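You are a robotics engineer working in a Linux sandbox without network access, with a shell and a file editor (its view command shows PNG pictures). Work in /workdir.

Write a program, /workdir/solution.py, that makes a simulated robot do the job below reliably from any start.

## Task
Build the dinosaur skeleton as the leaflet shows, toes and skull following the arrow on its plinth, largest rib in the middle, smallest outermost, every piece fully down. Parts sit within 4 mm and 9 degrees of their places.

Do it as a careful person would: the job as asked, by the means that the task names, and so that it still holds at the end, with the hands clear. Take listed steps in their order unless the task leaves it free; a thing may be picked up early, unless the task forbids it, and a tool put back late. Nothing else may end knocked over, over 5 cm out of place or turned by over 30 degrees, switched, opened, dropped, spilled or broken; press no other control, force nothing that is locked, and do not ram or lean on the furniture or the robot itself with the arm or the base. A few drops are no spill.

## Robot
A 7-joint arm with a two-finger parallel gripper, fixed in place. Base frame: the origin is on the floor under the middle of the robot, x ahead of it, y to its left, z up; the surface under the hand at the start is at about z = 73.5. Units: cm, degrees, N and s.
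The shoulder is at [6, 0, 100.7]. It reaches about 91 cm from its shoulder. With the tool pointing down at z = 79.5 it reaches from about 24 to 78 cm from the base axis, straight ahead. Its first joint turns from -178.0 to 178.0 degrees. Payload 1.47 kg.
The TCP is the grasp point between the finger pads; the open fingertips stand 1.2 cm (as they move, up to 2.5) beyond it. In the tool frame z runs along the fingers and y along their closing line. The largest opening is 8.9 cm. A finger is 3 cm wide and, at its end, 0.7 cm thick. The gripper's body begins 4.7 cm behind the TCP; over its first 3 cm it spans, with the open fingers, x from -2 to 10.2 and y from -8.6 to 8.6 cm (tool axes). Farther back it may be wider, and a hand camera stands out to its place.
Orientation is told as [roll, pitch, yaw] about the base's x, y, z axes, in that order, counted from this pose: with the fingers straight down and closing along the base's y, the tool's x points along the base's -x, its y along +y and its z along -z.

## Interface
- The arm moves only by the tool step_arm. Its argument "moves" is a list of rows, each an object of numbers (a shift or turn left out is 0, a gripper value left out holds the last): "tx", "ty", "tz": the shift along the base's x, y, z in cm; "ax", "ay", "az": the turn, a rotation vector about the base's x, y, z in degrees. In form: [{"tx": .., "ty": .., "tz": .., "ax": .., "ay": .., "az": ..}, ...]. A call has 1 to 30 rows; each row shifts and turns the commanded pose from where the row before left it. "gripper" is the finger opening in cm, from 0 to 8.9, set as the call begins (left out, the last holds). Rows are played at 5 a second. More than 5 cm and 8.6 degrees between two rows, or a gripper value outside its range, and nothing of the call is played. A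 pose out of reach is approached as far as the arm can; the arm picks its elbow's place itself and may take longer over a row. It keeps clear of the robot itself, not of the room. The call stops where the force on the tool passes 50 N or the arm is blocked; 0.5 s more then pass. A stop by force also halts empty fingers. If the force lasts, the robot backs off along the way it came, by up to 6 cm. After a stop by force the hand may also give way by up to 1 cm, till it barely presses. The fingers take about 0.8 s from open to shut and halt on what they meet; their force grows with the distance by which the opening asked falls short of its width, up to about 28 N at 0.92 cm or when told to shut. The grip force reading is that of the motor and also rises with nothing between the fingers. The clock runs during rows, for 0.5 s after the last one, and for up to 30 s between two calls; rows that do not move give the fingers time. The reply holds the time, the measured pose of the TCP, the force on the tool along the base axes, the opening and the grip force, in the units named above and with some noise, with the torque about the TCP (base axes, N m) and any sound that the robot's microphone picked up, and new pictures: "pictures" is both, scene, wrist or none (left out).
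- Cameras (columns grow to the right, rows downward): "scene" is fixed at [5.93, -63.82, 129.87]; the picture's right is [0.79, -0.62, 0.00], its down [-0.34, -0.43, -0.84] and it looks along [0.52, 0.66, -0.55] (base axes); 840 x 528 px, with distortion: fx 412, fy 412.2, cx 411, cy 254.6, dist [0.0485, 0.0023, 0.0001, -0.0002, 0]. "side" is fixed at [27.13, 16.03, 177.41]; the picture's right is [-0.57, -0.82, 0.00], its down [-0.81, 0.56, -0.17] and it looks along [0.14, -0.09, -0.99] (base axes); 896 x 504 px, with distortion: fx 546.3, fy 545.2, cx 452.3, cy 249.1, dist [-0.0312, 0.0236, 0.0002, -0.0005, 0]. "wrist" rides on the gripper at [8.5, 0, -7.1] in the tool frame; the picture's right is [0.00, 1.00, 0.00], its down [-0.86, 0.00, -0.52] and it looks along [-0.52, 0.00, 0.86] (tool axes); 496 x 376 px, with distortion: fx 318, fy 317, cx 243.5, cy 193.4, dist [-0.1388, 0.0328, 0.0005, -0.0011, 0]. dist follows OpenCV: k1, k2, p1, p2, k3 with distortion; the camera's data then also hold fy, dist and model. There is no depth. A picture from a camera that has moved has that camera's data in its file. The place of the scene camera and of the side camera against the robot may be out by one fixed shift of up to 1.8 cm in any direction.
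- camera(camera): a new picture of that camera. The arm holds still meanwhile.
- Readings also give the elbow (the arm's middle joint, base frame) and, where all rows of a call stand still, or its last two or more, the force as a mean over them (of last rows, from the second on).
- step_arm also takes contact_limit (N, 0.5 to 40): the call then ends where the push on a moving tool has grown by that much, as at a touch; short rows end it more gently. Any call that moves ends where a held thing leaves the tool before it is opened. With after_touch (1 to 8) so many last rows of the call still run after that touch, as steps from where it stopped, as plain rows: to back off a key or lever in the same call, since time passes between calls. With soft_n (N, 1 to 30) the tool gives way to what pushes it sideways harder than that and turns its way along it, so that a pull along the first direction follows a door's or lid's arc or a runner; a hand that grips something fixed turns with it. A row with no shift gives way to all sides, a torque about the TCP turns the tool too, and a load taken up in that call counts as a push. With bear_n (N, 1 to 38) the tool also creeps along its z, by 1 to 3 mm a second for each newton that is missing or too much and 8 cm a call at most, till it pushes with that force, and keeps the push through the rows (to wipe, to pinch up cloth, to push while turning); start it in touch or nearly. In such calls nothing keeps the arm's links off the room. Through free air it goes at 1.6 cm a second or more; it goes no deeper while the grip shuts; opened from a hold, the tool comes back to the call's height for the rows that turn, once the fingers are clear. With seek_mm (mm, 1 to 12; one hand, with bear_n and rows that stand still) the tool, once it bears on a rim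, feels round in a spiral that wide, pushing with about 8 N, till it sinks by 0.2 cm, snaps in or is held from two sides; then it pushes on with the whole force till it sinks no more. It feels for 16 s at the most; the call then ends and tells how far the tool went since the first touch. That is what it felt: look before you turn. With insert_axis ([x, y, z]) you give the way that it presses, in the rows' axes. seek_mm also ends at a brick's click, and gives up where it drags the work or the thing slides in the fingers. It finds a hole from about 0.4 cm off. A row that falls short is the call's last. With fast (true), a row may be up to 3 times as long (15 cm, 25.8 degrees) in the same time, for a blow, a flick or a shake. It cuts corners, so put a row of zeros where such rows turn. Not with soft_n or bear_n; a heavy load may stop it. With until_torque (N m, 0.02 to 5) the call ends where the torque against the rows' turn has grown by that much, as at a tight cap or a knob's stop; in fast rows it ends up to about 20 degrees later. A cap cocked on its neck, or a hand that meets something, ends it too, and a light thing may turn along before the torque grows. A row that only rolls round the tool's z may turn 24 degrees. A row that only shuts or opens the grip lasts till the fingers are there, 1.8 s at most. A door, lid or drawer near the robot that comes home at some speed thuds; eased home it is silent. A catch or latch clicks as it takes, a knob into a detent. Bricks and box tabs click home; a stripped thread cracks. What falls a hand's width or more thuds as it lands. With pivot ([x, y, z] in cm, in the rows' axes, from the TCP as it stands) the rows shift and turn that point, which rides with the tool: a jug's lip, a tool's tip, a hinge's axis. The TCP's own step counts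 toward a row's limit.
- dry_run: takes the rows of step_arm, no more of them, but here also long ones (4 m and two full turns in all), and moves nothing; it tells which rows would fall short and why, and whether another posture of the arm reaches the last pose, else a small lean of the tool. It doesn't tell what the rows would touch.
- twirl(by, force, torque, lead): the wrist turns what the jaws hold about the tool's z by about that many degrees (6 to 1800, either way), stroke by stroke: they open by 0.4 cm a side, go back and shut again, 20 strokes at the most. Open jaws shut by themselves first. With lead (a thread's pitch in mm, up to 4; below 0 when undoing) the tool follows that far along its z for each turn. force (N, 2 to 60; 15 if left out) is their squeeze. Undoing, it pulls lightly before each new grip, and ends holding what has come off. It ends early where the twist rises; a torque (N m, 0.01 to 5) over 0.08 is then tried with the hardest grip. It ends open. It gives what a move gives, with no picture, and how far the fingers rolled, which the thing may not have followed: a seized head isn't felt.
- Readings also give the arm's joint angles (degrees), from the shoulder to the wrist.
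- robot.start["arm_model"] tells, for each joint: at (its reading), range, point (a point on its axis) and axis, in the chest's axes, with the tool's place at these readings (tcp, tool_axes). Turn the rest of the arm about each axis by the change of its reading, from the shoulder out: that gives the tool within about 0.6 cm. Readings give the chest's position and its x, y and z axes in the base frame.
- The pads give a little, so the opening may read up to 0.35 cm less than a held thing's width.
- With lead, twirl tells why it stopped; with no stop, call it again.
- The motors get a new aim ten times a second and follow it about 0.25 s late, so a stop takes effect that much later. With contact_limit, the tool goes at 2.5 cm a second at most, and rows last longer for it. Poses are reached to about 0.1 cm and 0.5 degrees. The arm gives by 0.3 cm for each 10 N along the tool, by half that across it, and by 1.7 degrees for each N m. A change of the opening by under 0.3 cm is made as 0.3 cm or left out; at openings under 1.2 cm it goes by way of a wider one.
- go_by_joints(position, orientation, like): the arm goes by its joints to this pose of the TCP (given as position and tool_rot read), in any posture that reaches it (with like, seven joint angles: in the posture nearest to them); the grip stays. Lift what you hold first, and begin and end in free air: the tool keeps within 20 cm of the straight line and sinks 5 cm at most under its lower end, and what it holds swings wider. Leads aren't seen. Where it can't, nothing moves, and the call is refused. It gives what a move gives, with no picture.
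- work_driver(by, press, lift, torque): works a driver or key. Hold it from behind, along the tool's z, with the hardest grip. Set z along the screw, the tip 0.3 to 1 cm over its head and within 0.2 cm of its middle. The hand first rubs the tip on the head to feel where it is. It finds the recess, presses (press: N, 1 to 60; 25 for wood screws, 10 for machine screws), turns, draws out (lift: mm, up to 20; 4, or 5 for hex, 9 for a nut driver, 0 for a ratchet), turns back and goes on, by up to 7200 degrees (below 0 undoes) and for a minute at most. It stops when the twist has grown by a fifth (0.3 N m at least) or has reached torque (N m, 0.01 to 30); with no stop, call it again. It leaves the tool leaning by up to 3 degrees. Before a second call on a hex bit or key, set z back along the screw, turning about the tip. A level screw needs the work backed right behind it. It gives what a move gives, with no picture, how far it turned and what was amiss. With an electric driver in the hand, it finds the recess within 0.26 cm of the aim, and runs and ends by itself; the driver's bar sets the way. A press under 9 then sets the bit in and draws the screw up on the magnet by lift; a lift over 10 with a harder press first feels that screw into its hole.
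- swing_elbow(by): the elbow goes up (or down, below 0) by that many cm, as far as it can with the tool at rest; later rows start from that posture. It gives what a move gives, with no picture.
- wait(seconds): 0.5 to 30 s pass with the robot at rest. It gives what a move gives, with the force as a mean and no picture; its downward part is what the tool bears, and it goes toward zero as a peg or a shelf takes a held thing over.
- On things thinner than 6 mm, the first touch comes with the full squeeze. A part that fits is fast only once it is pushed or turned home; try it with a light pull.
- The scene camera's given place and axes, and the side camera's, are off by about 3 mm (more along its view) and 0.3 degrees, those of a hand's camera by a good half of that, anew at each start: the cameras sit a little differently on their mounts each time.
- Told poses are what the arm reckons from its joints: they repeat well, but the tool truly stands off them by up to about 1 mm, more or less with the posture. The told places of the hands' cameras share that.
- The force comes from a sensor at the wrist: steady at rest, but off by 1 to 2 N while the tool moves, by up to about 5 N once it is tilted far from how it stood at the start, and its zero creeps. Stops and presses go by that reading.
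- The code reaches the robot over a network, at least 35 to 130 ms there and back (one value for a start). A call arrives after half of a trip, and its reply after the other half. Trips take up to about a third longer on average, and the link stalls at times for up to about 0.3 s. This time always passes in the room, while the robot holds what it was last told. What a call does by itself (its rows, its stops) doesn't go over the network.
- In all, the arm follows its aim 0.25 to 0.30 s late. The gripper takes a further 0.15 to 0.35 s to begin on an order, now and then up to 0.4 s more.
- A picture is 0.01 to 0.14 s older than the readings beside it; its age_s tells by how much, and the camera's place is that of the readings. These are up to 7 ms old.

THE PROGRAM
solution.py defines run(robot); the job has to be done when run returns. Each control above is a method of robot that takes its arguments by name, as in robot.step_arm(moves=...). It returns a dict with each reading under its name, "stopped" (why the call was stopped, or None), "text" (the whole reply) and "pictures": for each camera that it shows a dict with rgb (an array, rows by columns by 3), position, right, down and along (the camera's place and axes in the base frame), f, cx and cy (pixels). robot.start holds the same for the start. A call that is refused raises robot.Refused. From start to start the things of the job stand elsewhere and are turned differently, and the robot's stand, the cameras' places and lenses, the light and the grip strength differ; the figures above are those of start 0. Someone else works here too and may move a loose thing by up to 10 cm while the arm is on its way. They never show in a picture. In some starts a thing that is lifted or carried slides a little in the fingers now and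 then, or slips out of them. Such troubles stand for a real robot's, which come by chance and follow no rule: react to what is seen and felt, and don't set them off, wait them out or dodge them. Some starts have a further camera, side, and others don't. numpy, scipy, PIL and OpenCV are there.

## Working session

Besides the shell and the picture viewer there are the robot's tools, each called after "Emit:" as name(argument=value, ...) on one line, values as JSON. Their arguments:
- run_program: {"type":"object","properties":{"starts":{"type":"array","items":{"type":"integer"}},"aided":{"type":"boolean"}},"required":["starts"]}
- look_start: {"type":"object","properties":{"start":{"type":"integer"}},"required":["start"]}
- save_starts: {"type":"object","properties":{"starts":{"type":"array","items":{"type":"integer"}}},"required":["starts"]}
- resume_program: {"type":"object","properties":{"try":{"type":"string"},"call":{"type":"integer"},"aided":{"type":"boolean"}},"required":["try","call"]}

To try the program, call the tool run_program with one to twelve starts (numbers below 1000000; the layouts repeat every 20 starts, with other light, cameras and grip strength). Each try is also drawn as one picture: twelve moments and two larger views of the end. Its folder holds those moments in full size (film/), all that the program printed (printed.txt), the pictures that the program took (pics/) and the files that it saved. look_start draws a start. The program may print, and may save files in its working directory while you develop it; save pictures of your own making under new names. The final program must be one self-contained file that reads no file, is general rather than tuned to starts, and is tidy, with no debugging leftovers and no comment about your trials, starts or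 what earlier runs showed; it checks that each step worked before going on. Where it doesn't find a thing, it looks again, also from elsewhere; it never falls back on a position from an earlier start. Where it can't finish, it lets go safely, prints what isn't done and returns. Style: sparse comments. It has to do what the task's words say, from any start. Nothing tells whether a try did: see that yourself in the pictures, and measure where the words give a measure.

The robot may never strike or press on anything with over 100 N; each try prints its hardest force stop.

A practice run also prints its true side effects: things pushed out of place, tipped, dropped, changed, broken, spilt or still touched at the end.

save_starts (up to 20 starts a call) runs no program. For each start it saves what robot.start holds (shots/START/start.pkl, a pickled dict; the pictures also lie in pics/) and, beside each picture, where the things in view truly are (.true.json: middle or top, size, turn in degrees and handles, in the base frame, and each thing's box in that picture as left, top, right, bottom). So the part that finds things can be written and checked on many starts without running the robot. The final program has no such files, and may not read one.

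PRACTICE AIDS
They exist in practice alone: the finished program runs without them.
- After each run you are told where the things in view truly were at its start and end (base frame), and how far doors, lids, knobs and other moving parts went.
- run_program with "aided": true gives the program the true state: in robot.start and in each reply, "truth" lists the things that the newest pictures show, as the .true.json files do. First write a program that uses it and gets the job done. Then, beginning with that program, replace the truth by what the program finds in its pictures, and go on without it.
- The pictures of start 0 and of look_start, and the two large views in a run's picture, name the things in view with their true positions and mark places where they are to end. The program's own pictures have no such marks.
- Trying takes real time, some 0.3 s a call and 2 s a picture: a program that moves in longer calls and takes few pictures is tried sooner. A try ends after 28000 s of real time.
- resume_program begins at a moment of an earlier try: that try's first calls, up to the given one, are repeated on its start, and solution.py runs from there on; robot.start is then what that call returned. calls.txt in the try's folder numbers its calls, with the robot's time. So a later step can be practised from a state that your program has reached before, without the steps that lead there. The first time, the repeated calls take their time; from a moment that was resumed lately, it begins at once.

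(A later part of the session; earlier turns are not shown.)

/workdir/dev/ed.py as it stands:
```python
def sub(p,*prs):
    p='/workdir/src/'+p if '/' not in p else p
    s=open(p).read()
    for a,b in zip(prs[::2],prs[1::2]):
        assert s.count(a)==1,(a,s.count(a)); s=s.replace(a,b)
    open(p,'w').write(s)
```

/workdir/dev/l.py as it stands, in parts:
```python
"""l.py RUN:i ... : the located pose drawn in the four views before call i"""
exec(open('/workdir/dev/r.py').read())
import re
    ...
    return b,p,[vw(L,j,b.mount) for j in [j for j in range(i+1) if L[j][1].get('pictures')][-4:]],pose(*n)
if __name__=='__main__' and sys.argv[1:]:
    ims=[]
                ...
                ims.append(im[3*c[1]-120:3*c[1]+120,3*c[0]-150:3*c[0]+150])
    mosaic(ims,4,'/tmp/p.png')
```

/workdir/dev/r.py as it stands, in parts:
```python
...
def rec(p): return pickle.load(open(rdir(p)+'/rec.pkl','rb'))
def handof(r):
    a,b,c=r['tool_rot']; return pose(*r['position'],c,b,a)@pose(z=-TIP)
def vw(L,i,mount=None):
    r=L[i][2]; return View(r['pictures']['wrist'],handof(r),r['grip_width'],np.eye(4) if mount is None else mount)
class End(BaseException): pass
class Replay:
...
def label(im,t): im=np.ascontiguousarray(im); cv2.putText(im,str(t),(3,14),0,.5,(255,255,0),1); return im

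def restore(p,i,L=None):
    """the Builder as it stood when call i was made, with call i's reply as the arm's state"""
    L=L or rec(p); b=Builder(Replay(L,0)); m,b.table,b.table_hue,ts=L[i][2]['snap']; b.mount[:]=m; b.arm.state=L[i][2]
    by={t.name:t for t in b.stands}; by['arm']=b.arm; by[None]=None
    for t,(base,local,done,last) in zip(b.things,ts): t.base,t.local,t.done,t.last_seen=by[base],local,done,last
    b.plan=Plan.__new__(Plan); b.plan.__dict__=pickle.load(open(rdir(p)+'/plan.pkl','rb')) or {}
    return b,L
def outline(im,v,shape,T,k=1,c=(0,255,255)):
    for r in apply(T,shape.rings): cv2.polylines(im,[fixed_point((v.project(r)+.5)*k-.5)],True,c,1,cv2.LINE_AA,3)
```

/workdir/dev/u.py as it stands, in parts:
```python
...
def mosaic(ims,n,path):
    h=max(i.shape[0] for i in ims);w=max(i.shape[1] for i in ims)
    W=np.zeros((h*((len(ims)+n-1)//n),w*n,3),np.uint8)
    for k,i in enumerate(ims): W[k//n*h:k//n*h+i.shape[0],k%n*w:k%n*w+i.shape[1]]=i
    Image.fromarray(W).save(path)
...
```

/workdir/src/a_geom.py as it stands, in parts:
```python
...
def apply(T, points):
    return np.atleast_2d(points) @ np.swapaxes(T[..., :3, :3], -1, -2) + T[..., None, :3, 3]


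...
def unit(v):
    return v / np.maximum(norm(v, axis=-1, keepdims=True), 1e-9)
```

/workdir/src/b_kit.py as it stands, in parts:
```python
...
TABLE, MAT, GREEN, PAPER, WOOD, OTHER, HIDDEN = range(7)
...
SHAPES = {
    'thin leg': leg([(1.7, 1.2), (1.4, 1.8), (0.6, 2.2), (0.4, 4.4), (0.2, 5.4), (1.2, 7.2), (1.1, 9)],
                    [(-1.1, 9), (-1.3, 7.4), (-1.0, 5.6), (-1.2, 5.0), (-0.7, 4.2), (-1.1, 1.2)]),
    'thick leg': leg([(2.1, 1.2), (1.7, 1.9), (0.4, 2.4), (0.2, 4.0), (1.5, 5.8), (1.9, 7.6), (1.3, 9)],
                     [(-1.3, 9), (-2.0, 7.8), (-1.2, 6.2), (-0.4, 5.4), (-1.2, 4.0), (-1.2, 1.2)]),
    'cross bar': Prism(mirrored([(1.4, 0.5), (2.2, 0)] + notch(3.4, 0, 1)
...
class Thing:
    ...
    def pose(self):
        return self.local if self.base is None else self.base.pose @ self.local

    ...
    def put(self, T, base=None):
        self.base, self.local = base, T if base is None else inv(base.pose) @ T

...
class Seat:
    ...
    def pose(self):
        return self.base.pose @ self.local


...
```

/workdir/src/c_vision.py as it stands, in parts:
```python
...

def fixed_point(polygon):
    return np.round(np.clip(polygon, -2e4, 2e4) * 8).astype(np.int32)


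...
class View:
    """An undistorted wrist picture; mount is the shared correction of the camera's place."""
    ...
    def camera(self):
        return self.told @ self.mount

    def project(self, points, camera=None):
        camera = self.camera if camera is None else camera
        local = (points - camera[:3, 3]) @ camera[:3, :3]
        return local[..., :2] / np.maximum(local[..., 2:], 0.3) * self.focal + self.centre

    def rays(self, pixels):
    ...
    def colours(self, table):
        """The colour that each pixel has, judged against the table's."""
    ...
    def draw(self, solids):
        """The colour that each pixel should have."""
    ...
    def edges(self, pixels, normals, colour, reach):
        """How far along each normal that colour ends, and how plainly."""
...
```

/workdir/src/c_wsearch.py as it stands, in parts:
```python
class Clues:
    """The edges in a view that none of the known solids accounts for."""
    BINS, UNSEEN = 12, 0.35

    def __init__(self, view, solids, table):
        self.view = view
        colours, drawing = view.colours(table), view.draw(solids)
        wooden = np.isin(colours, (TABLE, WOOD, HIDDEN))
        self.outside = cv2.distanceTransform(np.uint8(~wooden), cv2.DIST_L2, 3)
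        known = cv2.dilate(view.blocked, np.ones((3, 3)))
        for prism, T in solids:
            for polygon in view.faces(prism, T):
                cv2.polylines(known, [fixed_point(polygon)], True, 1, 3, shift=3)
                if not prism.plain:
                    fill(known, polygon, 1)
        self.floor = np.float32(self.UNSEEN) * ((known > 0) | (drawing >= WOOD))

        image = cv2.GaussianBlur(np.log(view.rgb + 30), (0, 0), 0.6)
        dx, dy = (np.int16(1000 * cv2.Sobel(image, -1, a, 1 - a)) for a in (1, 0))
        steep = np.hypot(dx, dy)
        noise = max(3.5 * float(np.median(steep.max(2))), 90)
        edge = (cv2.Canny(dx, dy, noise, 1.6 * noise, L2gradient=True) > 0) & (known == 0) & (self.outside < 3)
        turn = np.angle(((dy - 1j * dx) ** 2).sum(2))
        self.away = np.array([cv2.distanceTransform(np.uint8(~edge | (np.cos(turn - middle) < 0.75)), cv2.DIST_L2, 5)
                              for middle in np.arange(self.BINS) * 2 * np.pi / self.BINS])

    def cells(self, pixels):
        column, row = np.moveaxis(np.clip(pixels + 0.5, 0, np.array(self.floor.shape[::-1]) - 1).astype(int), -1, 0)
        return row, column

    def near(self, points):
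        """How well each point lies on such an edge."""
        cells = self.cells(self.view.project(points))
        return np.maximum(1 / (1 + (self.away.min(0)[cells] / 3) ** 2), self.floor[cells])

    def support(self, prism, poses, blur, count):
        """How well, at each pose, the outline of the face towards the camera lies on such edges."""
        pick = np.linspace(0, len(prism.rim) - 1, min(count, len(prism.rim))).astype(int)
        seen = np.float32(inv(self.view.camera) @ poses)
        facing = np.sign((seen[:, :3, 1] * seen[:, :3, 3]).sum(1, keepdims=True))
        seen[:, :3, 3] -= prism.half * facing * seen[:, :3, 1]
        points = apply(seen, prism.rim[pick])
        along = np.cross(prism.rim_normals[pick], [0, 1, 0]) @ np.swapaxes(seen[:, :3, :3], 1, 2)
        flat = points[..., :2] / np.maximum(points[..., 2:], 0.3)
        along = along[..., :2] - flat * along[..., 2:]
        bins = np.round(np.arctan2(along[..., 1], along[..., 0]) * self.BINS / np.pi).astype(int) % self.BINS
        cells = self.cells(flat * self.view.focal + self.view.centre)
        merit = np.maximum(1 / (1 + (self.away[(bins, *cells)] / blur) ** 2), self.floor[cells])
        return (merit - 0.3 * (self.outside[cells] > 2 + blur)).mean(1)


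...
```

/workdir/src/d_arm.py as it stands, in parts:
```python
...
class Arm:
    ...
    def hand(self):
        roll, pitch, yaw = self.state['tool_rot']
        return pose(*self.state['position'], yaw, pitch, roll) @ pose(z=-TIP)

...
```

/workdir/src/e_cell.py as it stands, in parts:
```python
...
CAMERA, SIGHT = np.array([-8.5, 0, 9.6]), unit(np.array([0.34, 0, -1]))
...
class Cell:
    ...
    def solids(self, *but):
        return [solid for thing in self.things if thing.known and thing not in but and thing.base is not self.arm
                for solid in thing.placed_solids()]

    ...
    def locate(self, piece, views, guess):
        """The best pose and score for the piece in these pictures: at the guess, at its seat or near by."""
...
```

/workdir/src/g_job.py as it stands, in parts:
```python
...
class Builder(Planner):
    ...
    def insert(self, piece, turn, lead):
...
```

```bash
cd /workdir && cat > dev/mkbench.py <<'E'
exec(open('/workdir/dev/r.py').read())
import re,os
os.makedirs('/workdir/bench',exist_ok=True)
for run in sys.argv[1:]:
  for d in sorted(glob.glob('/workdir/runs/%s*'%run)):
    run=d.split('/')[-1]; lines=open(d+'/log.txt').readlines()
    if not any('locate' in l for l in lines): continue
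    L=rec(run); name=None
    if 'snap' not in L[5][2]: continue
    for l in lines:
        if '=====' in l: name=l.split('===== ')[1].strip()
        if ' locate' not in l or l[0]!='[': continue
        i=int(l[1:].split()[0]); n=[float(x) for x in re.findall(r'-?\d+\.?\d*',l.split('locate')[1])]
        j=next(j for j in range(i+1,len(L)) if not isinstance(L[j][2],str))
        if isinstance(L[i][2],str): continue
        b0,_=restore(run,i,L); ks=[k for k,p in enumerate(b0.pieces) if p.name==name and not p.known]
        js=[j for j in range(i+1) if L[j][1].get('pictures')][-4:]
        tr={tuple(t['centre']):t for j in js for t in L[j][2].get('truth',[]) if t['name']==name}
        known=[apply(p.pose,np.insert((p.shape.outline.min(0)+p.shape.outline.max(0))/2,1,0))[0] for p in b0.pieces if p.name==name and p.known]
        tr=[t for c,t in tr.items() if all(norm(np.array(c)-k)>.8 for k in known)]
        T=pose(*n[-6:]); sh=SHAPES[name]; c=apply(T,np.insert((sh.outline.min(0)+sh.outline.max(0))/2,1,0))[0]
        pickle.dump(dict(run=run,i=i,name=name,k=ks[-1],start={k:v for k,v in L[0][2].items() if k!='pictures'},snap=L[j][2]['snap'],views=[L[j][2] for j in js],T=T,score=max(n[:3]),truth=tr),open('/workdir/bench/%s_%04d.pkl'%(run,i),'wb'))
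E
python3 dev/mkbench.py 019 020 021; ls bench | wc -l
cat > dev/b.py <<'E'
exec(open('/workdir/dev/r.py').read())
def load(f):
    c=pickle.load(open(f,'rb')); b=Builder(Replay([(0,0,c['start'])],0)); m,b.table,b.table_hue,ts=c['snap']; b.mount[:]=m; b.arm.state=c['views'][-1]
    by={t.name:t for t in b.stands}; by['arm']=b.arm; by[None]=None
    for t,(base,local,done,last) in zip(b.things,ts): t.base,t.local,t.done,t.last_seen=by[base],local,done,last
    p=b.pieces[c['k']]; p.put(None)
    c['vs']=[View(r['pictures']['wrist'],handof(r),r['grip_width'],b.mount) for r in c['views']]
    return c,b,p
def centre(p,T): return apply(T,np.insert((p.shape.outline.min(0)+p.shape.outline.max(0))/2,1,0))[0]
def err(c,p,T): return min([norm(centre(p,T)-t['centre']) for t in c['truth']]+[99])
def aimpoint(vs):
    A=0;B=0
    for v in vs:
        d=v.hand[:3,:3]@SIGHT; M=np.eye(3)-np.outer(d,d); A=A+M; B=B+M@apply(v.hand,CAMERA)[0]
    return np.linalg.solve(A,B)
FILES=sorted(glob.glob('/workdir/bench/*.pkl'))
E
cat > /tmp/q.py <<'E'
exec(open('/workdir/dev/b.py').read())
R=[]
for f in FILES:
    c,b,p=load(f); a=aimpoint(c['vs']); d=min([abs(a-t['centre'])[:2].max() for t in c['truth']]+[99])
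    R.append((f[15:-4],c['name'],c['score'],err(c,p,c['T']),d))
import collections
for key,test in dict(true=lambda r:r[3]<.7,missed=lambda r:r[3]>=.7 and r[4]<14,absent=lambda r:r[3]>=.7 and r[4]>=14).items():
    S=[r for r in R if test(r)]; print(key,len(S))
    for n in sorted({r[1] for r in S}): print('  ',n,np.sort([round(r[2],2) for r in S if r[1]==n])[::1 if key=='true' else -1][:25])
print([(r[0][6:],round(r[4])) for r in R if r[3]>=.7 and r[4]<14])
E
python3 /tmp/q.py
```

```text
68
true 64
   cross bar [0.54 0.62 0.68 0.68 0.68 0.72 0.75 0.79 0.79 0.8 ]
   medium rib [0.56 0.57 0.62 0.67 0.68 0.68 0.69 0.7  0.71 0.71 0.73 0.74 0.78 0.79]
   small rib [0.53 0.59 0.6  0.66]
   tail bone [0.69]
   thick leg [0.69]
   thin leg [0.55 0.56 0.59 0.6  0.63 0.63 0.63 0.64 0.64 0.66 0.67 0.67 0.68 0.68 0.68 0.69 0.71 0.71 0.71 0.73 0.73 0.73 0.74 0.74 0.75]
missed 4
   small rib [0.41]
   tail bone [0.69 0.65 0.61]
absent 0
[('art200_0396', 3), ('art203_0440', 0), ('art203_0450', 5), ('art203_0470', 6)]Traceback (most recent call last):
  File "/workdir/dev/mkbench.py", line 14, in <module>
    j=next(j for j in range(i+1,len(L)) if not isinstance(L[j][2],str))
StopIteration
```

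```bash
cd /workdir && sed -i 's/j=next(j for j in range(i+1,len(L)) if not isinstance(L\[j\]\[2\],str))/j=next((j for j in range(i+1,len(L)) if not isinstance(L[j][2],str)),i)/' dev/mkbench.py && python3 dev/mkbench.py 020_start211 020_start212 021; ls bench | wc -l; python3 /tmp/q.py
```

```text
324
true 190
   cross bar [0.52 0.54 0.55 0.57 0.62 0.63 0.66 0.67 0.68 0.68 0.68 0.69 0.7  0.72 0.74 0.75 0.79 0.79 0.79 0.8 ]
   large rib [0.6  0.65]
   medium rib [0.54 0.56 0.57 0.59 0.59 0.61 0.62 0.62 0.62 0.63 0.64 0.65 0.66 0.67 0.68 0.68 0.69 0.69 0.7  0.7  0.7  0.7  0.71 0.71 0.71]
   skull [0.54 0.62 0.62 0.65 0.66 0.66 0.67 0.68 0.68 0.69 0.7  0.7  0.7  0.71 0.71 0.71 0.72 0.72 0.72 0.73 0.73 0.74 0.75 0.75 0.76]
   small rib [0.45 0.53 0.54 0.59 0.6  0.6  0.66 0.67 0.69 0.7  0.71 0.72 0.73 0.75 0.77 0.78 0.79 0.8  0.8 ]
   tail bone [0.13 0.16 0.23 0.47 0.58 0.65 0.66 0.67 0.68 0.69 0.71 0.75 0.81 0.83]
   thick leg [0.61 0.67 0.69 0.69 0.69 0.72]
   thin leg [0.55 0.56 0.56 0.57 0.59 0.6  0.63 0.63 0.63 0.64 0.64 0.66 0.67 0.67 0.68 0.68 0.68 0.69 0.7  0.71 0.71 0.71 0.73 0.73 0.73]
missed 25
   skull [0.67 0.64 0.63 0.58 0.58 0.56 0.55 0.48 0.47 0.38 0.36]
   small rib [ 0.47  0.41  0.25  0.24 -0.01 -0.02]
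   tail bone [0.69 0.66 0.66 0.65 0.61 0.59 0.51 0.35]
absent 109
   skull [0.81 0.69 0.65 0.52 0.51]
   small rib [ 0.57  0.34 -0.3 ]
   tail bone [0.78 0.75 0.74 0.7  0.7  0.65 0.65 0.64 0.64 0.64 0.64 0.64 0.64 0.63 0.63 0.62 0.62 0.62 0.62 0.62 0.61 0.61 0.61 0.61 0.61]
[('art200_0396', 3), ('art203_0440', 0), ('art203_0450', 5), ('art203_0470', 6), ('art212_0492', 0), ('art212_0952', 2), ('art212_0962', 7), ('art212_0977', 13), ('art212_1024', 1), ('art212_1032', 7), ('art212_1053', 7), ('art212_1066', 7), ('art212_1074', 9), ('art212_1085', 14), ('art212_1093', 1), ('art212_1113', 7), ('art211_0369', 13), ('art215_0480', 0), ('art215_0516', 13), ('art215_0529', 13), ('art215_0539', 11), ('art215_0559', 13), ('art216_0559', 12), ('art216_0588', 13), ('art216_0804', 7)]
```

```bash
cd /workdir && cat > dev/bv.py <<'E'
exec(open('/workdir/dev/b.py').read())
def show(items,out='/tmp/p.png',k=2,W=130,H=100):
    ims=[]
    for f,T in items:
        c,b,p=load(f); T=c['T'] if T is None else T
        row=[]
        for v in c['vs']:
            q=np.clip(v.project(apply(T,p.shape.middle)[0]).astype(int),(W//k,H//k),(536-W//k,416-H//k))
            im=cv2.resize(gam(v.rgb),None,fx=k,fy=k,interpolation=cv2.INTER_CUBIC); outline(im,v,p.shape,T,k)
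            row.append(im[k*q[1]-H:k*q[1]+H,k*q[0]-W:k*q[0]+W])
        for v in c['vs'][:2]:
            q=np.clip(v.project(apply(T,p.shape.middle)[0]).astype(int),(W//k,H//k),(536-W//k,416-H//k))
            im=PAL[v.colours(b.table_hue)]; cl=Clues(v,b.solids(),b.table_hue); im[cl.floor>0]//=2; im[cl.away.min(0)==0]=(255,0,255)
            im=cv2.resize(im,None,fx=k,fy=k,interpolation=cv2.INTER_NEAREST)
            row.append(im[k*q[1]-H:k*q[1]+H,k*q[0]-W:k*q[0]+W])
        row[0]=label(row[0],f.split('/')[-1][:-4].replace('_start',' ')); ims+=row
    mosaic(ims,6,out)
F=lambda s:[f for f in FILES if s in f][-1]
if sys.argv[1:] and sys.argv[0].endswith('bv.py'): show([(F(a),None) for a in sys.argv[1:]])
E
python3 dev/bv.py 217_0398 217_0446 203_0482 212_0500 211_0648 216_0677
```

```text
(no output)
```

View /tmp/p.png

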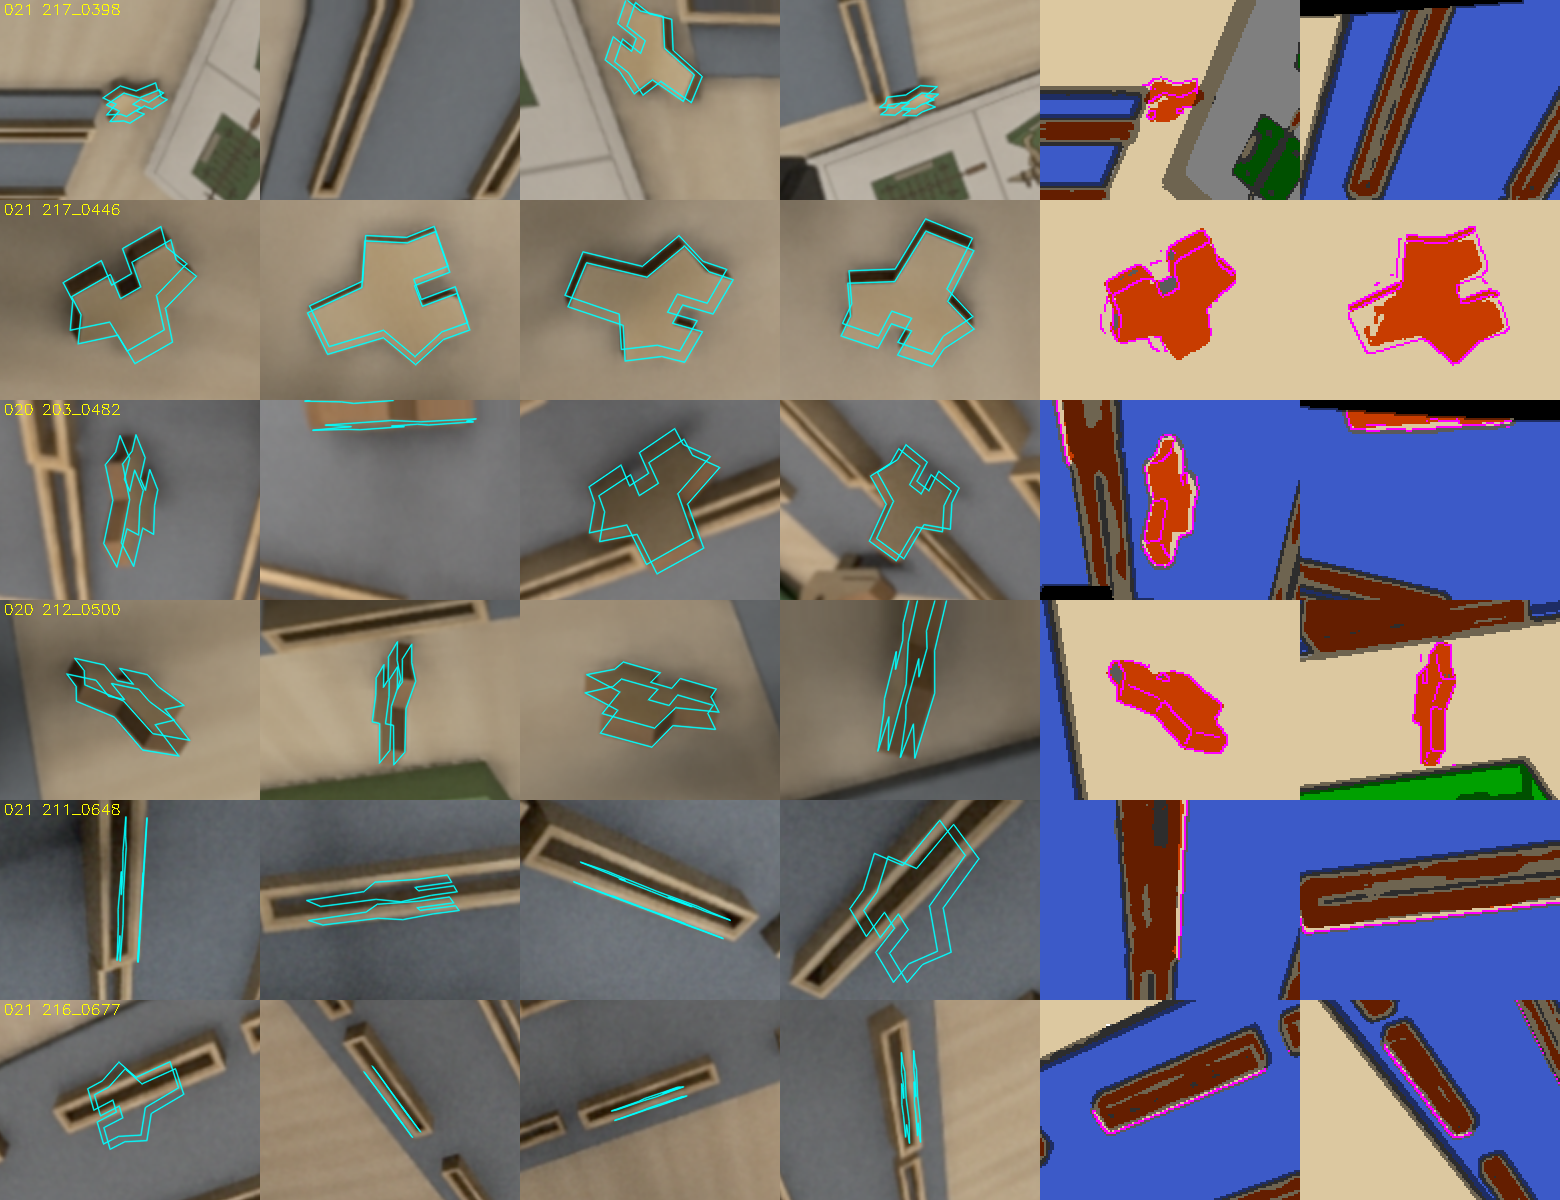

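```bash
cd /workdir && cat > /tmp/q.py <<'E'
exec(open('/workdir/dev/b.py').read())
R=[]
for f in FILES:
    c,b,p=load(f); a=aimpoint(c['vs']); d=min([abs(a-t['centre'])[:2].max() for t in c['truth']]+[99])
    T=c['T']; st=[]
    for v in c['vs']:
        col=v.colours(b.table_hue); dr=v.draw(b.solids()); m=v.draw([(p.shape,T)])==WOOD
        n=max(m.sum(),1); facing=abs(unit(apply(T,p.shape.middle)[0]-v.camera[:3,3])@T[:3,1])
        st.append([(m&(col==WOOD)&(dr<WOOD)).sum()/n,(m&(col==TABLE)&(dr<WOOD)).sum()/n,(m&np.isin(col,(MAT,GREEN))).sum()/n,facing])
    st=np.array(st)
    R.append((f[15:-4],c['name'],c['score'],err(c,p,T),d,st))
pickle.dump(R,open('/tmp/R.pkl','wb'))
np.set_printoptions(precision=2,suppress=True,linewidth=220)
for key,test in dict(true=lambda r:r[3]<.7,false=lambda r:r[3]>=.7 and r[2]>.42).items():
    S=[r for r in R if test(r)]; print(key,len(S))
    for k,n in enumerate(['wood','table','mat','facing']): print('  ',n,np.percentile([r[5][:,k].mean() for r in S],[0,2,5,10,25,50,75,90,95,98,100]))
print([(r[0][2:].replace('_start',' '),round(r[5][:,0].mean(),2).item()) for r in R if r[3]<.7 and r[5][:,0].mean()<.3])
print([(r[0][2:].replace('_start',' '),round(r[5][:,0].mean(),2).item()) for r in R if r[3]>.7 and r[2]>.42 and r[5][:,0].mean()>.2])
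E
python3 /tmp/q.py
```

```text
true 190
   wood [0.21 0.26 0.35 0.42 0.53 0.72 0.91 0.94 0.95 0.97 0.97]
   table [0.02 0.03 0.03 0.04 0.06 0.16 0.36 0.5  0.63 0.72 0.77]
   mat [0.   0.   0.   0.   0.   0.   0.   0.01 0.02 0.02 0.08]
   facing [0.14 0.25 0.28 0.32 0.36 0.52 0.76 0.8  0.81 0.83 0.85]
false 114
   wood [0.   0.   0.   0.   0.   0.05 0.14 0.18 0.23 0.33 0.36]
   table [0.   0.02 0.04 0.07 0.11 0.14 0.21 0.55 0.71 0.83 0.86]
   mat [0.   0.   0.   0.   0.05 0.11 0.16 0.33 0.47 0.6  0.61]
   facing [0.12 0.14 0.16 0.19 0.22 0.26 0.31 0.35 0.38 0.41 0.48]
[('9 200_0405', 0.23), ('0 208_0191', 0.26), ('0 209_0397', 0.26), ('0 209_0717', 0.27), ('0 209_0748', 0.25), ('1 214_0668', 0.24), ('1 215_0131', 0.21), ('1 216_0444', 0.28)]
[('0 212_1085', 0.35), ('1 211_0615', 0.22), ('1 211_0895', 0.36), ('1 211_1279', 0.27), ('1 216_0657', 0.24), ('1 216_0775', 0.35), ('1 216_1120', 0.24), ('1 216_1226', 0.21)]
```

```bash
cd /workdir && cp -r src /tmp/src_021 && python3 - <<'E'
exec(open('dev/ed.py').read())
sub('c_wsearch.py','''    """The edges in a view that none of the known solids accounts for."""''','''    """The edges and the wood in a view that none of the known solids accounts for."""''',
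'''True, 1, 3, shift=3)''','''True, 1, 3 if prism.plain else 6, shift=3)''',
'''((known > 0) | (drawing >= WOOD))
''','''((known > 0) | (drawing >= WOOD))
        self.bare = cv2.distanceTransform(np.uint8((colours != WOOD) | (self.floor > 0)), cv2.DIST_L2, 3)
''',
'''        """How well each point lies on such an edge."""
        cells = self.cells(self.view.project(points))
        return np.maximum(1 / (1 + (self.away.min(0)[cells] / 3) ** 2), self.floor[cells])
''','''        """How well each point lies on such an edge, beside such wood."""
        cells = self.cells(self.view.project(points))
        return self.merit(self.away.min(0)[cells] / 3, cells) + self.merit(self.bare[cells] / 4, cells)

    def merit(self, miss, cells):
        return np.maximum(1 / (1 + miss ** 2), self.floor[cells])
''',
'''        """How well, at each pose, the outline of the face towards the camera lies on such edges."""
''','''        """How well, at each pose, the prism's nearer face lies on such edges and its body on such wood."""
''',
'''        facing = np.sign((seen[:, :3, 1] * seen[:, :3, 3]).sum(1, keepdims=True))
        seen[:, :3, 3] -= prism.half * facing * seen[:, :3, 1]
''','''        points = apply(seen, (prism.rim - 0.25 * prism.rim_normals)[pick[::2]])
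        cells = self.cells(points[..., :2] / np.maximum(points[..., 2:], 0.3))
        body = (self.merit(self.bare[cells] / blur, cells) - (self.outside[cells] > blur)).mean(1)

        facing = (seen[:, :3, 1] * unit(seen[:, :3, 3])).sum(1)
        seen[:, :3, 3] -= prism.half * np.sign(facing)[:, None] * seen[:, :3, 1]
''',
'''        cells = self.cells(flat * self.view.focal + self.view.centre)
        merit = np.maximum(1 / (1 + (self.away[(bins, *cells)] / blur) ** 2), self.floor[cells])
        return (merit - 0.3 * (self.outside[cells] > 2 + blur)).mean(1)
''','''        cells = self.cells(flat)
        outline = self.merit(self.away[(bins, *cells)] / blur, cells).mean(1)
        # Seen edge-on, any outline fits any straight edge.
        return 0.3 * body + 0.7 * np.minimum(outline, 0.45 + 1.5 * abs(facing))
''',
'''    def cells(self, pixels):
        column, row = np.moveaxis(np.clip(pixels + 0.5, 0, np.array(self.floor.shape[::-1]) - 1).astype(int), -1, 0)
''','''    def cells(self, flat):
        pixels = flat * self.view.focal + self.view.centre + 0.5
        column, row = np.moveaxis(np.clip(pixels, 0, np.array(self.floor.shape[::-1]) - 1).astype(int), -1, 0)
''',
'''        cells = self.cells(self.view.project(points))
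''','''        cells = self.cells(flattened(apply(inv(self.view.camera), points)))
''',
'''        points = apply(seen, (prism.rim - 0.25 * prism.rim_normals)[pick[::2]])
        cells = self.cells(points[..., :2] / np.maximum(points[..., 2:], 0.3))
''','''        cells = self.cells(flattened(apply(seen, (prism.rim - 0.25 * prism.rim_normals)[pick[::2]])))
''',
'''        points = apply(seen, prism.rim[pick])
''','''        flat = flattened(apply(seen, prism.rim[pick]))
''',
'''        flat = points[..., :2] / np.maximum(points[..., 2:], 0.3)
''','')
sub('c_vision.py','''        local = (points - camera[:3, 3]) @ camera[:3, :3]
        return local[..., :2] / np.maximum(local[..., 2:], 0.3) * self.focal + self.centre
''','''        return flattened((points - camera[:3, 3]) @ camera[:3, :3]) * self.focal + self.centre
''','''def fixed_point(polygon):''','''def flattened(points):
    return points[..., :2] / np.maximum(points[..., 2:], 0.3)


def fixed_point(polygon):''')
E
cat > dev/br.py <<'E'
"""br.py STEP: reruns the finder on the bench"""
import os; os.environ['OMP_NUM_THREADS']=os.environ['OPENBLAS_NUM_THREADS']='1'
exec(open('/workdir/dev/b.py').read())
cv2.setNumThreads(1)
import multiprocessing as mp
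def dbg(*a): pass
def one(f):
    c,b,p=load(f); a=aimpoint(c['vs']); d=min([abs(a-t['centre'])[:2].max() for t in c['truth']]+[99]); t=time.time()
    T,s=b.locate(p,c['vs'],pose(*a[:2],b.table+14)@pose(*-p.shape.middle))
    return f,c['name'],s,err(c,p,T),d,T,time.time()-t,err(c,p,c['T'])
if __name__=='__main__':
    fs=FILES[::int(sys.argv[1])] if sys.argv[1].isdigit() else [f for f in FILES if any(a in f for a in sys.argv[1:])]
    with mp.Pool(2) as P: R=P.map(one,fs,1)
    pickle.dump(R,open('/tmp/R.pkl','wb')); print('time',np.mean([r[6] for r in R]))
    np.set_printoptions(linewidth=200)
    for key,test in dict(true=lambda r:r[3]<.7,missed=lambda r:r[3]>=.7 and r[4]<14,absent=lambda r:r[3]>=.7 and r[4]>=14).items():
        S=[r for r in R if test(r)]; print(key,len(S))
        for n in sorted({r[1] for r in S}): print('  ',n,np.sort([round(r[2],2) for r in S if r[1]==n])[::1 if key=='true' else -1][:16])
    nm=lambda r:r[0][17:-4].replace('_start',' ')
    print('missed',[(nm(r),round(r[4]),round(float(r[3]),1),round(float(r[2]),2)) for r in R if r[3]>=.7 and r[4]<14])
    print('false',[(nm(r),round(float(r[2]),2)) for r in R if r[3]>=.7 and r[4]>=14 and r[2]>.48])
    print('low',[(nm(r),round(float(r[2]),2)) for r in R if r[3]<.7 and r[2]<.55])
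E
time python3 dev/br.py 3
```

```text
time 7.974479666462651
true 72
   cross bar [0.53 0.71 0.72 0.76 0.76 0.76 0.77]
   large rib [0.63]
   medium rib [0.55 0.65 0.69 0.7  0.7  0.71 0.71 0.73 0.75 0.8 ]
   skull [0.67 0.7  0.71 0.74 0.74 0.75 0.76 0.78 0.78 0.78 0.79 0.79 0.79 0.82 0.83 0.84]
   small rib [0.44 0.49 0.54 0.58 0.69 0.73 0.73 0.76 0.76 0.83]
   tail bone [0.33 0.42 0.7  0.72 0.73 0.75 0.81]
   thick leg [0.67]
   thin leg [0.55 0.57 0.61 0.68 0.69 0.71 0.73 0.73 0.75 0.75 0.77 0.77 0.79 0.8 ]
missed 2
   small rib [0.41]
   tail bone [0.3]
absent 34
   skull [-0.16]
   tail bone [0.48 0.48 0.46 0.45 0.43 0.43 0.42 0.42 0.41 0.41 0.41 0.4  0.4  0.39 0.38 0.38]
missed [('1 211_0369', 13, 15.4, 0.3), ('1 215_0516', 13, 1.7, 0.41)]
false []
low [('9 200_0405', 0.54), ('0 203_0329', 0.55), ('1 215_0272', 0.53), ('1 215_0480', 0.49), ('1 215_0548', 0.44), ('1 216_0559', 0.42), ('1 216_1194', 0.33)]<string>:585: RuntimeWarning: overflow encountered in square
<string>:585: RuntimeWarning: overflow encountered in square

real	7m17.625s
user	13m9.018s
sys	0m32.283s
```

```bash
cd /workdir && cat > /tmp/q.py <<'E'
exec(open('/workdir/dev/r.py').read())
np.set_printoptions(precision=0,suppress=True,linewidth=220)
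for d in sorted(glob.glob('/workdir/runs/02*')):
    t=open(d+'/log.txt').read()
    if 'REFUSED' not in t and '] travel' not in t: continue
    L=rec(d.split('/')[-1]); n=0
    for i,(name,k,r) in enumerate(L):
        if isinstance(r,str):
            p=next(L[j][2] for j in range(i,0,-1) if not isinstance(L[j][2],str)); n+=1
            if n<4: print(d[-12:],i,r[8:60],np.array(p['position']),np.array(p['joint angles']),'->',np.array(k['position']),np.array(k['orientation']),np.array(k['like']))
    print(d[-12:],'refused',n)
    for l in [l for l in t.splitlines() if '] travel' in l][:7]: print('   ',' '.join(l.split())[:200])
E
python3 /tmp/q.py; python3 - <<'E'
import pickle
s=pickle.load(open('/workdir/shots/0/start.pkl','rb')); print(s['arm_model'])
E
```

```text
020_start203 refused 0
    [69 147] travel [ 38.99 10.15 82.62 -36.4 -0.2 0. ] [ 29.5 -14.4 -12.6 151. -5. 42.3 -122.6] 1.11
020_start208 refused 0
    [136 284] travel [ 40.29 39.77 82.55 169.4 0.2 0. ] [ 48.8 17.7 0.4 113.5 0. 48.6 59.6] 0.58
020_start209 refused 0
    [168 392] travel [ 55.37 0.22 78.64 120. -45.1 -0. ] [-162.9 -70.2 119.6 74.4 -103.3 -94.6 175.5] 2.42
    [275 648] travel [ 38.36 11.93 82.57 -116.31 0. 0. ] [ 4.3 -14.3 16.2 151.1 5.9 42.1 -48.1] 0.91
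021_start211 324 it found no way there; nothing moved [ 15. -23. 103.] [-50. -51. -36. 145.   9.  84. 129.] -> [ 24. -22. 103.] [ 27. -25. -34.] [-79. -43.   0. 148.  36.  82. 122.]
021_start211 refused 1
    [792 1775] travel [ 49.88 -80.56 78.13 134.49 34.23 60.11] [-44.7 85.7 -21.9 21.4 -30.9 51.6 -3. ] 9.08
021_start214 257 it found no way there; nothing moved [ 24. -22. 104.] [ -7. -82. -31. 160. -42.  70. 117.] -> [ 24. -22. 104.] [-31.  -2.  48.] [-56. -68.   0. 164.  11.  55.  72.]
021_start214 refused 1
    [255 542] travel [ 22.58 -21.52 83.29 -43.32 -44.97 9.96] [-21.2 -70.4 -68.6 181. -83.5 40.8 120.7] 3.17
    [298 648] travel [ 34.81 -55.53 81.73 -150. -45.15 0. ] [ 113.3 -18.5 -174.7 110.8 -176.5 -26.2 -74.1] 12.85
021_start216 1133 it found no way there; nothing moved [ 37. -29. 104.] [-32.  -8.  -1. 115. -20.  79.  42.] -> [ 23. -29. 103.] [  0. -36.  -5.] [-81. -40.   0. 148.  38.  67.  90.]
021_start216 1361 it found no way there; nothing moved [ 37. -28. 103.] [-26.   7.  -2. 100. -25.  98.  20.] -> [ 23. -28. 103.] [  0. -36.  -5.] [-81. -41.   0. 149.  38.  68.  91.]
021_start216 refused 2
    [1262 2940] travel [ 32.32 -25.16 81.07 -133.18 32.91 58.23] [ -49.2 -61.1 0.5 176.5 83.1 22.4 -100.8] 18.24
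{'at': [-43.78, -1.73, -0.43, 111.1, -0.02, 70.65, 135.8], 'range': [[-175.0, 175.0], [-116.0, 118.0], [-175.0, 175.0], [-3.0, 181.0], [-175.0, 175.0], [-95.0, 178.0], [-175.0, 175.0]], 'point': [[6.0, 0.0, 0.0], [6.0, 0.0, 0.0], [5.36, 0.61, 29.29], [9.12, -3.05, 29.45], [34.13, -27.37, 25.4], [34.13, -27.37, 25.4], [39.57, -32.67, 15.7]], 'axis': [[0.0, 0.0, 1.0], [0.6919, 0.722, 0.0], [-0.0218, 0.0209, 0.9995], [0.6973, 0.7168, 0.0002], [0.6763, -0.6578, -0.3316], [0.6972, 0.7169, -0.0001], [-0.0002, 0.0001, -1.0]], 'slides': [False, False, False, False, False, False, False], 'tcp': [39.57, -32.66, 0.72], 'tool_axes': [[-1.0, 0.0, 0.0002], [0.0, 1.0, 0.0001], [-0.0002, 0.0001, -1.0]]}
```

```bash
cd /workdir && cat dev/st.py; python3 dev/st.py 019 020 021; grep -h -A9 "===== th" runs/021_start213/log.txt | cut -c1-170 | head -50
```

```text
import sys,glob,re,collections,numpy as np
np.set_printoptions(precision=2,suppress=True,linewidth=200)
R=collections.defaultdict(list)
for d in sorted(sum([glob.glob('/workdir/runs/%s*'%a) for a in sys.argv[1:]],[])):
    for blk in open(d+'/log.txt').read().split('===== ')[1:]:
        name=blk.split('\n')[0]
        if 'TROUBLE' in blk or 'INJ' in blk or name=='review' or 'locate' in blk: continue
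        g=lambda w:[[float(x) for x in re.findall(r'-?\d+\.?\d*',l.split(w)[1])] for l in blk.split('\n') if w in l]
        if g(' down ') and g('inspect'): R[name].append(g(' down ')[-1][1:4]+[len(g(' down '))>1]+g('in hand')[0][1:2]+g('in hand')[0][3:5]+g('inspect')[0][1:4])
print('last down xyz, hops, inhand score y z, inspect xyz')
for k,v in R.items(): print('%-11s'%k,len(v),np.mean(v,0),'\n%14s'%'',np.std(v,0))
last down xyz, hops, inhand score y z, inspect xyz
thin leg    28 [-0.04 -0.   -0.09  0.43  0.6   0.01 -0.06 -0.   -0.01  0.01] 
               [0.05 0.04 0.13 0.49 0.48 0.04 0.13 0.03 0.02 0.03]
thick leg   33 [-0.04 -0.01 -0.09  0.36  0.66  0.01 -0.09 -0.01 -0.01  0.01] 
               [0.06 0.03 0.16 0.48 0.47 0.03 0.13 0.03 0.02 0.05]
cross bar   29 [ 0.04 -0.01  0.08  0.    0.65  0.    0.04 -0.01  0.01 -0.02] 
               [0.05 0.06 0.17 0.   0.47 0.05 0.17 0.03 0.03 0.03]
backbone    17 [-0.01 -0.01  0.06  0.    0.52 -0.    0.08  0.01 -0.   -0.02] 
               [0.05 0.05 0.05 0.   0.49 0.03 0.05 0.04 0.03 0.06]
large rib   16 [ 0.01 -0.01  0.51  0.    0.69  0.01  0.06 -0.   -0.01 -0.03] 
               [0.05 0.05 0.21 0.   0.46 0.06 0.19 0.03 0.05 0.03]
medium rib  26 [ 0.01 -0.01  0.49  0.    0.69 -0.01  0.02 -0.01 -0.   -0.01] 
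               [0.03 0.04 0.21 0.   0.46 0.05 0.19 0.04 0.04 0.03]
small rib   29 [ 0.   -0.01  0.6   0.03  0.72  0.01  0.14 -0.   -0.   -0.01] 
               [0.04 0.04 0.14 0.18 0.45 0.05 0.12 0.04 0.04 0.04]
tail bone   29 [ 0.   -0.    0.5   0.03  0.19  0.   -0.02  0.01  0.   -0.02] 
               [0.04 0.03 0.11 0.18 0.38 0.02 0.16 0.06 0.03 0.05]
skull       11 [-0.02 -0.    0.47  0.    0.29  0.   -0.08  0.08 -0.01  0.16] 
               [0.03 0.03 0.05 0.   0.27 0.01 0.43 0.05 0.06 0.09]
[30 60] ===== thin leg
[30 60]   choose 12 0.06 after 0.0 grip [  0.    0.    4.6 180.    0.    0. ] 0.5 0.0 lean 0.0
[35 71]   track leg rack 0.91 [-0.02 -0.06 -0.01  0.1 ]
[38 77]   gripped 0.53 [ 0.    0.   -0.05  0.28 -0.1   0.  ] [0. 0. 1.]
[41 84]   track plinth 0.99 [ 0.04 -0.01  0.03 -0.02]
[41 84]   in hand 0 0 [ 0.    0.   -0.23]
[49 96]   down -0.3 [-0.07  0.01 -0.27  0.02  0.   -0.1 ] False False
[57 112]   track plinth 0.99 [-0.01 -0.   -0.01 -0.03]
[57 112]   inspect 0.83 [ 0.01  0.02 -0.02  0.17 -0.01 -0.06] thin leg True
[57 112] ===== thin leg
[57 112]   choose 12 0.01 after 0.0 grip [  0.    0.    4.6 180.    0.    0. ] 0.5 0.0 lean 0.0
[60 118]   track leg rack 0.89 [ 0.01 -0.08 -0.01 -0.01]
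[63 124]   gripped 0.49 [-0.04 -0.01 -0.13  0.15  0.   -0.1 ] [0. 0. 1.]
[66 131]   track plinth 0.99 [-0.04  0.01  0.   -0.1 ]
[66 131]   in hand 0 0 [-0.    0.01 -0.25]
[70 140]   down -0.3 [ 0.02 -0.02  0.75 -0.05 -0.   -0.1 ] True False
[75 145]   down -0.3 [-0.13  0.03 -0.27 -0.05 -0.   -0.1 ] False False
[83 162]   track plinth 1.0 [-0.01  0.    0.01  0.07]
[83 162]   inspect 0.8 [-0.02  0.03 -0.01 -0.31  0.1   0.07] thin leg True
[83 162] ===== thick leg
[83 162]   choose 12 0.09 after 0.09 grip [  0.    0.    4.6 180.    0.    0. ] 0.5 0.0 lean 0.0
[88 174]   track leg rack 0.9 [-0.02 -0.06 -0.02 -0.04]
[91 180]   gripped 0.49 [-0.    0.01 -0.09 -0.07 -0.1  -0.1 ] [0. 0. 1.]
[94 186]   track plinth 1.0 [ 0.05  0.06 -0.    0.01]
[94 186]   in hand 0 0 [ 0.    0.01 -0.22]
[102 198]   down -0.3 [ 0.    0.03  0.67  0.08  0.   -0.1 ] True False
[105 202]   down -0.3 [-0.09  0.   -0.33  0.08  0.1  -0.1 ] False False
[113 219]   track plinth 1.0 [-0.02  0.   -0.03 -0.02]
[113 219]   inspect 0.86 [-0.01 -0.02 -0.01  0.32  0.07 -0.01] thick leg True
[113 219] ===== thick leg
[113 219]   choose 12 0.08 after 0.08 grip [  0.    0.    4.6 180.    0.    0. ] 0.5 0.0 lean 0.0
[118 230]   track leg rack 0.94 [ 0.03 -0.05 -0.02 -0.01]
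[121 236]   gripped 0.53 [ 0.03 -0.01  0.03  0.31 -0.1  -0.1 ] [0. 0. 1.]
[124 243]   track plinth 1.0 [ 0.01  0.01 -0.01  0.01]
[124 243]   in hand 0 0 [-0.    0.01 -0.32]
[128 252]   down -0.3 [ 0.12 -0.02  0.73 -0.01 -0.   -0.1 ] True False
[131 256]   down -0.3 [-0.1   0.01 -0.32 -0.01 -0.   -0.1 ] False False
[139 272]   track plinth 1.0 [-0.05  0.   -0.02  0.09]
[139 272]   inspect 0.8 [ 0.    0.01 -0.01 -0.32  0.15  0.01] thick leg True
```

```bash
cd /workdir && cat > /tmp/q.py <<'E'
import sys,glob,re,numpy as np
np.set_printoptions(precision=2,suppress=True,linewidth=200)
for pre in sys.argv[1:]:
  R=[]
  for d in sorted(glob.glob('/workdir/runs/%s*'%pre)):
    for blk in open(d+'/log.txt').read().split('===== ')[1:]:
        name=blk.split('\n')[0]
        if 'TROUBLE' in blk or 'INJ' in blk or 'leg' not in name or 'locate' in blk: continue
        for l in blk.split('\n'):
            if ' down ' in l: n=[float(x) for x in re.findall(r'-?\d+\.?\d*',l.split(' down ')[1])]; R.append(n[1:4])
  R=np.array(R); ok=R[:,2]<.4
  print(pre,'ok ',np.sort(R[ok,0])); print('   bad',np.sort(R[~ok,0]))
E
python3 /tmp/q.py 019 020 021
```

```text
019 ok  [-0.16 -0.14 -0.13 -0.12 -0.11 -0.11 -0.07 -0.06 -0.06 -0.05 -0.05 -0.04 -0.04 -0.03 -0.02 -0.02 -0.01 -0.01 -0.    0.05  0.06  0.07  0.1 ]
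   bad [-0.15 -0.13 -0.11 -0.05 -0.04 -0.03 -0.02 -0.01  0.01  0.02  0.04  0.05  0.05  0.06  0.06  0.09  0.1   0.11  0.12  0.13  0.16  0.16  0.21  0.23  0.26]
020 ok  [-0.14 -0.12 -0.1  -0.08 -0.07 -0.05 -0.05 -0.03 -0.03 -0.02 -0.02 -0.02 -0.01  0.01  0.03  0.04]
   bad [-0.04  0.01  0.04  0.09  0.09  0.11  0.15  0.16  0.17  0.19  0.2   0.27]
021 ok  [-0.14 -0.13 -0.1  -0.09 -0.08 -0.08 -0.08 -0.08 -0.07 -0.06 -0.06 -0.05 -0.04 -0.03 -0.03 -0.03 -0.01 -0.   -0.    0.01  0.02  0.06]
   bad [-0.03  0.    0.02  0.02  0.03  0.06  0.07  0.12]
```

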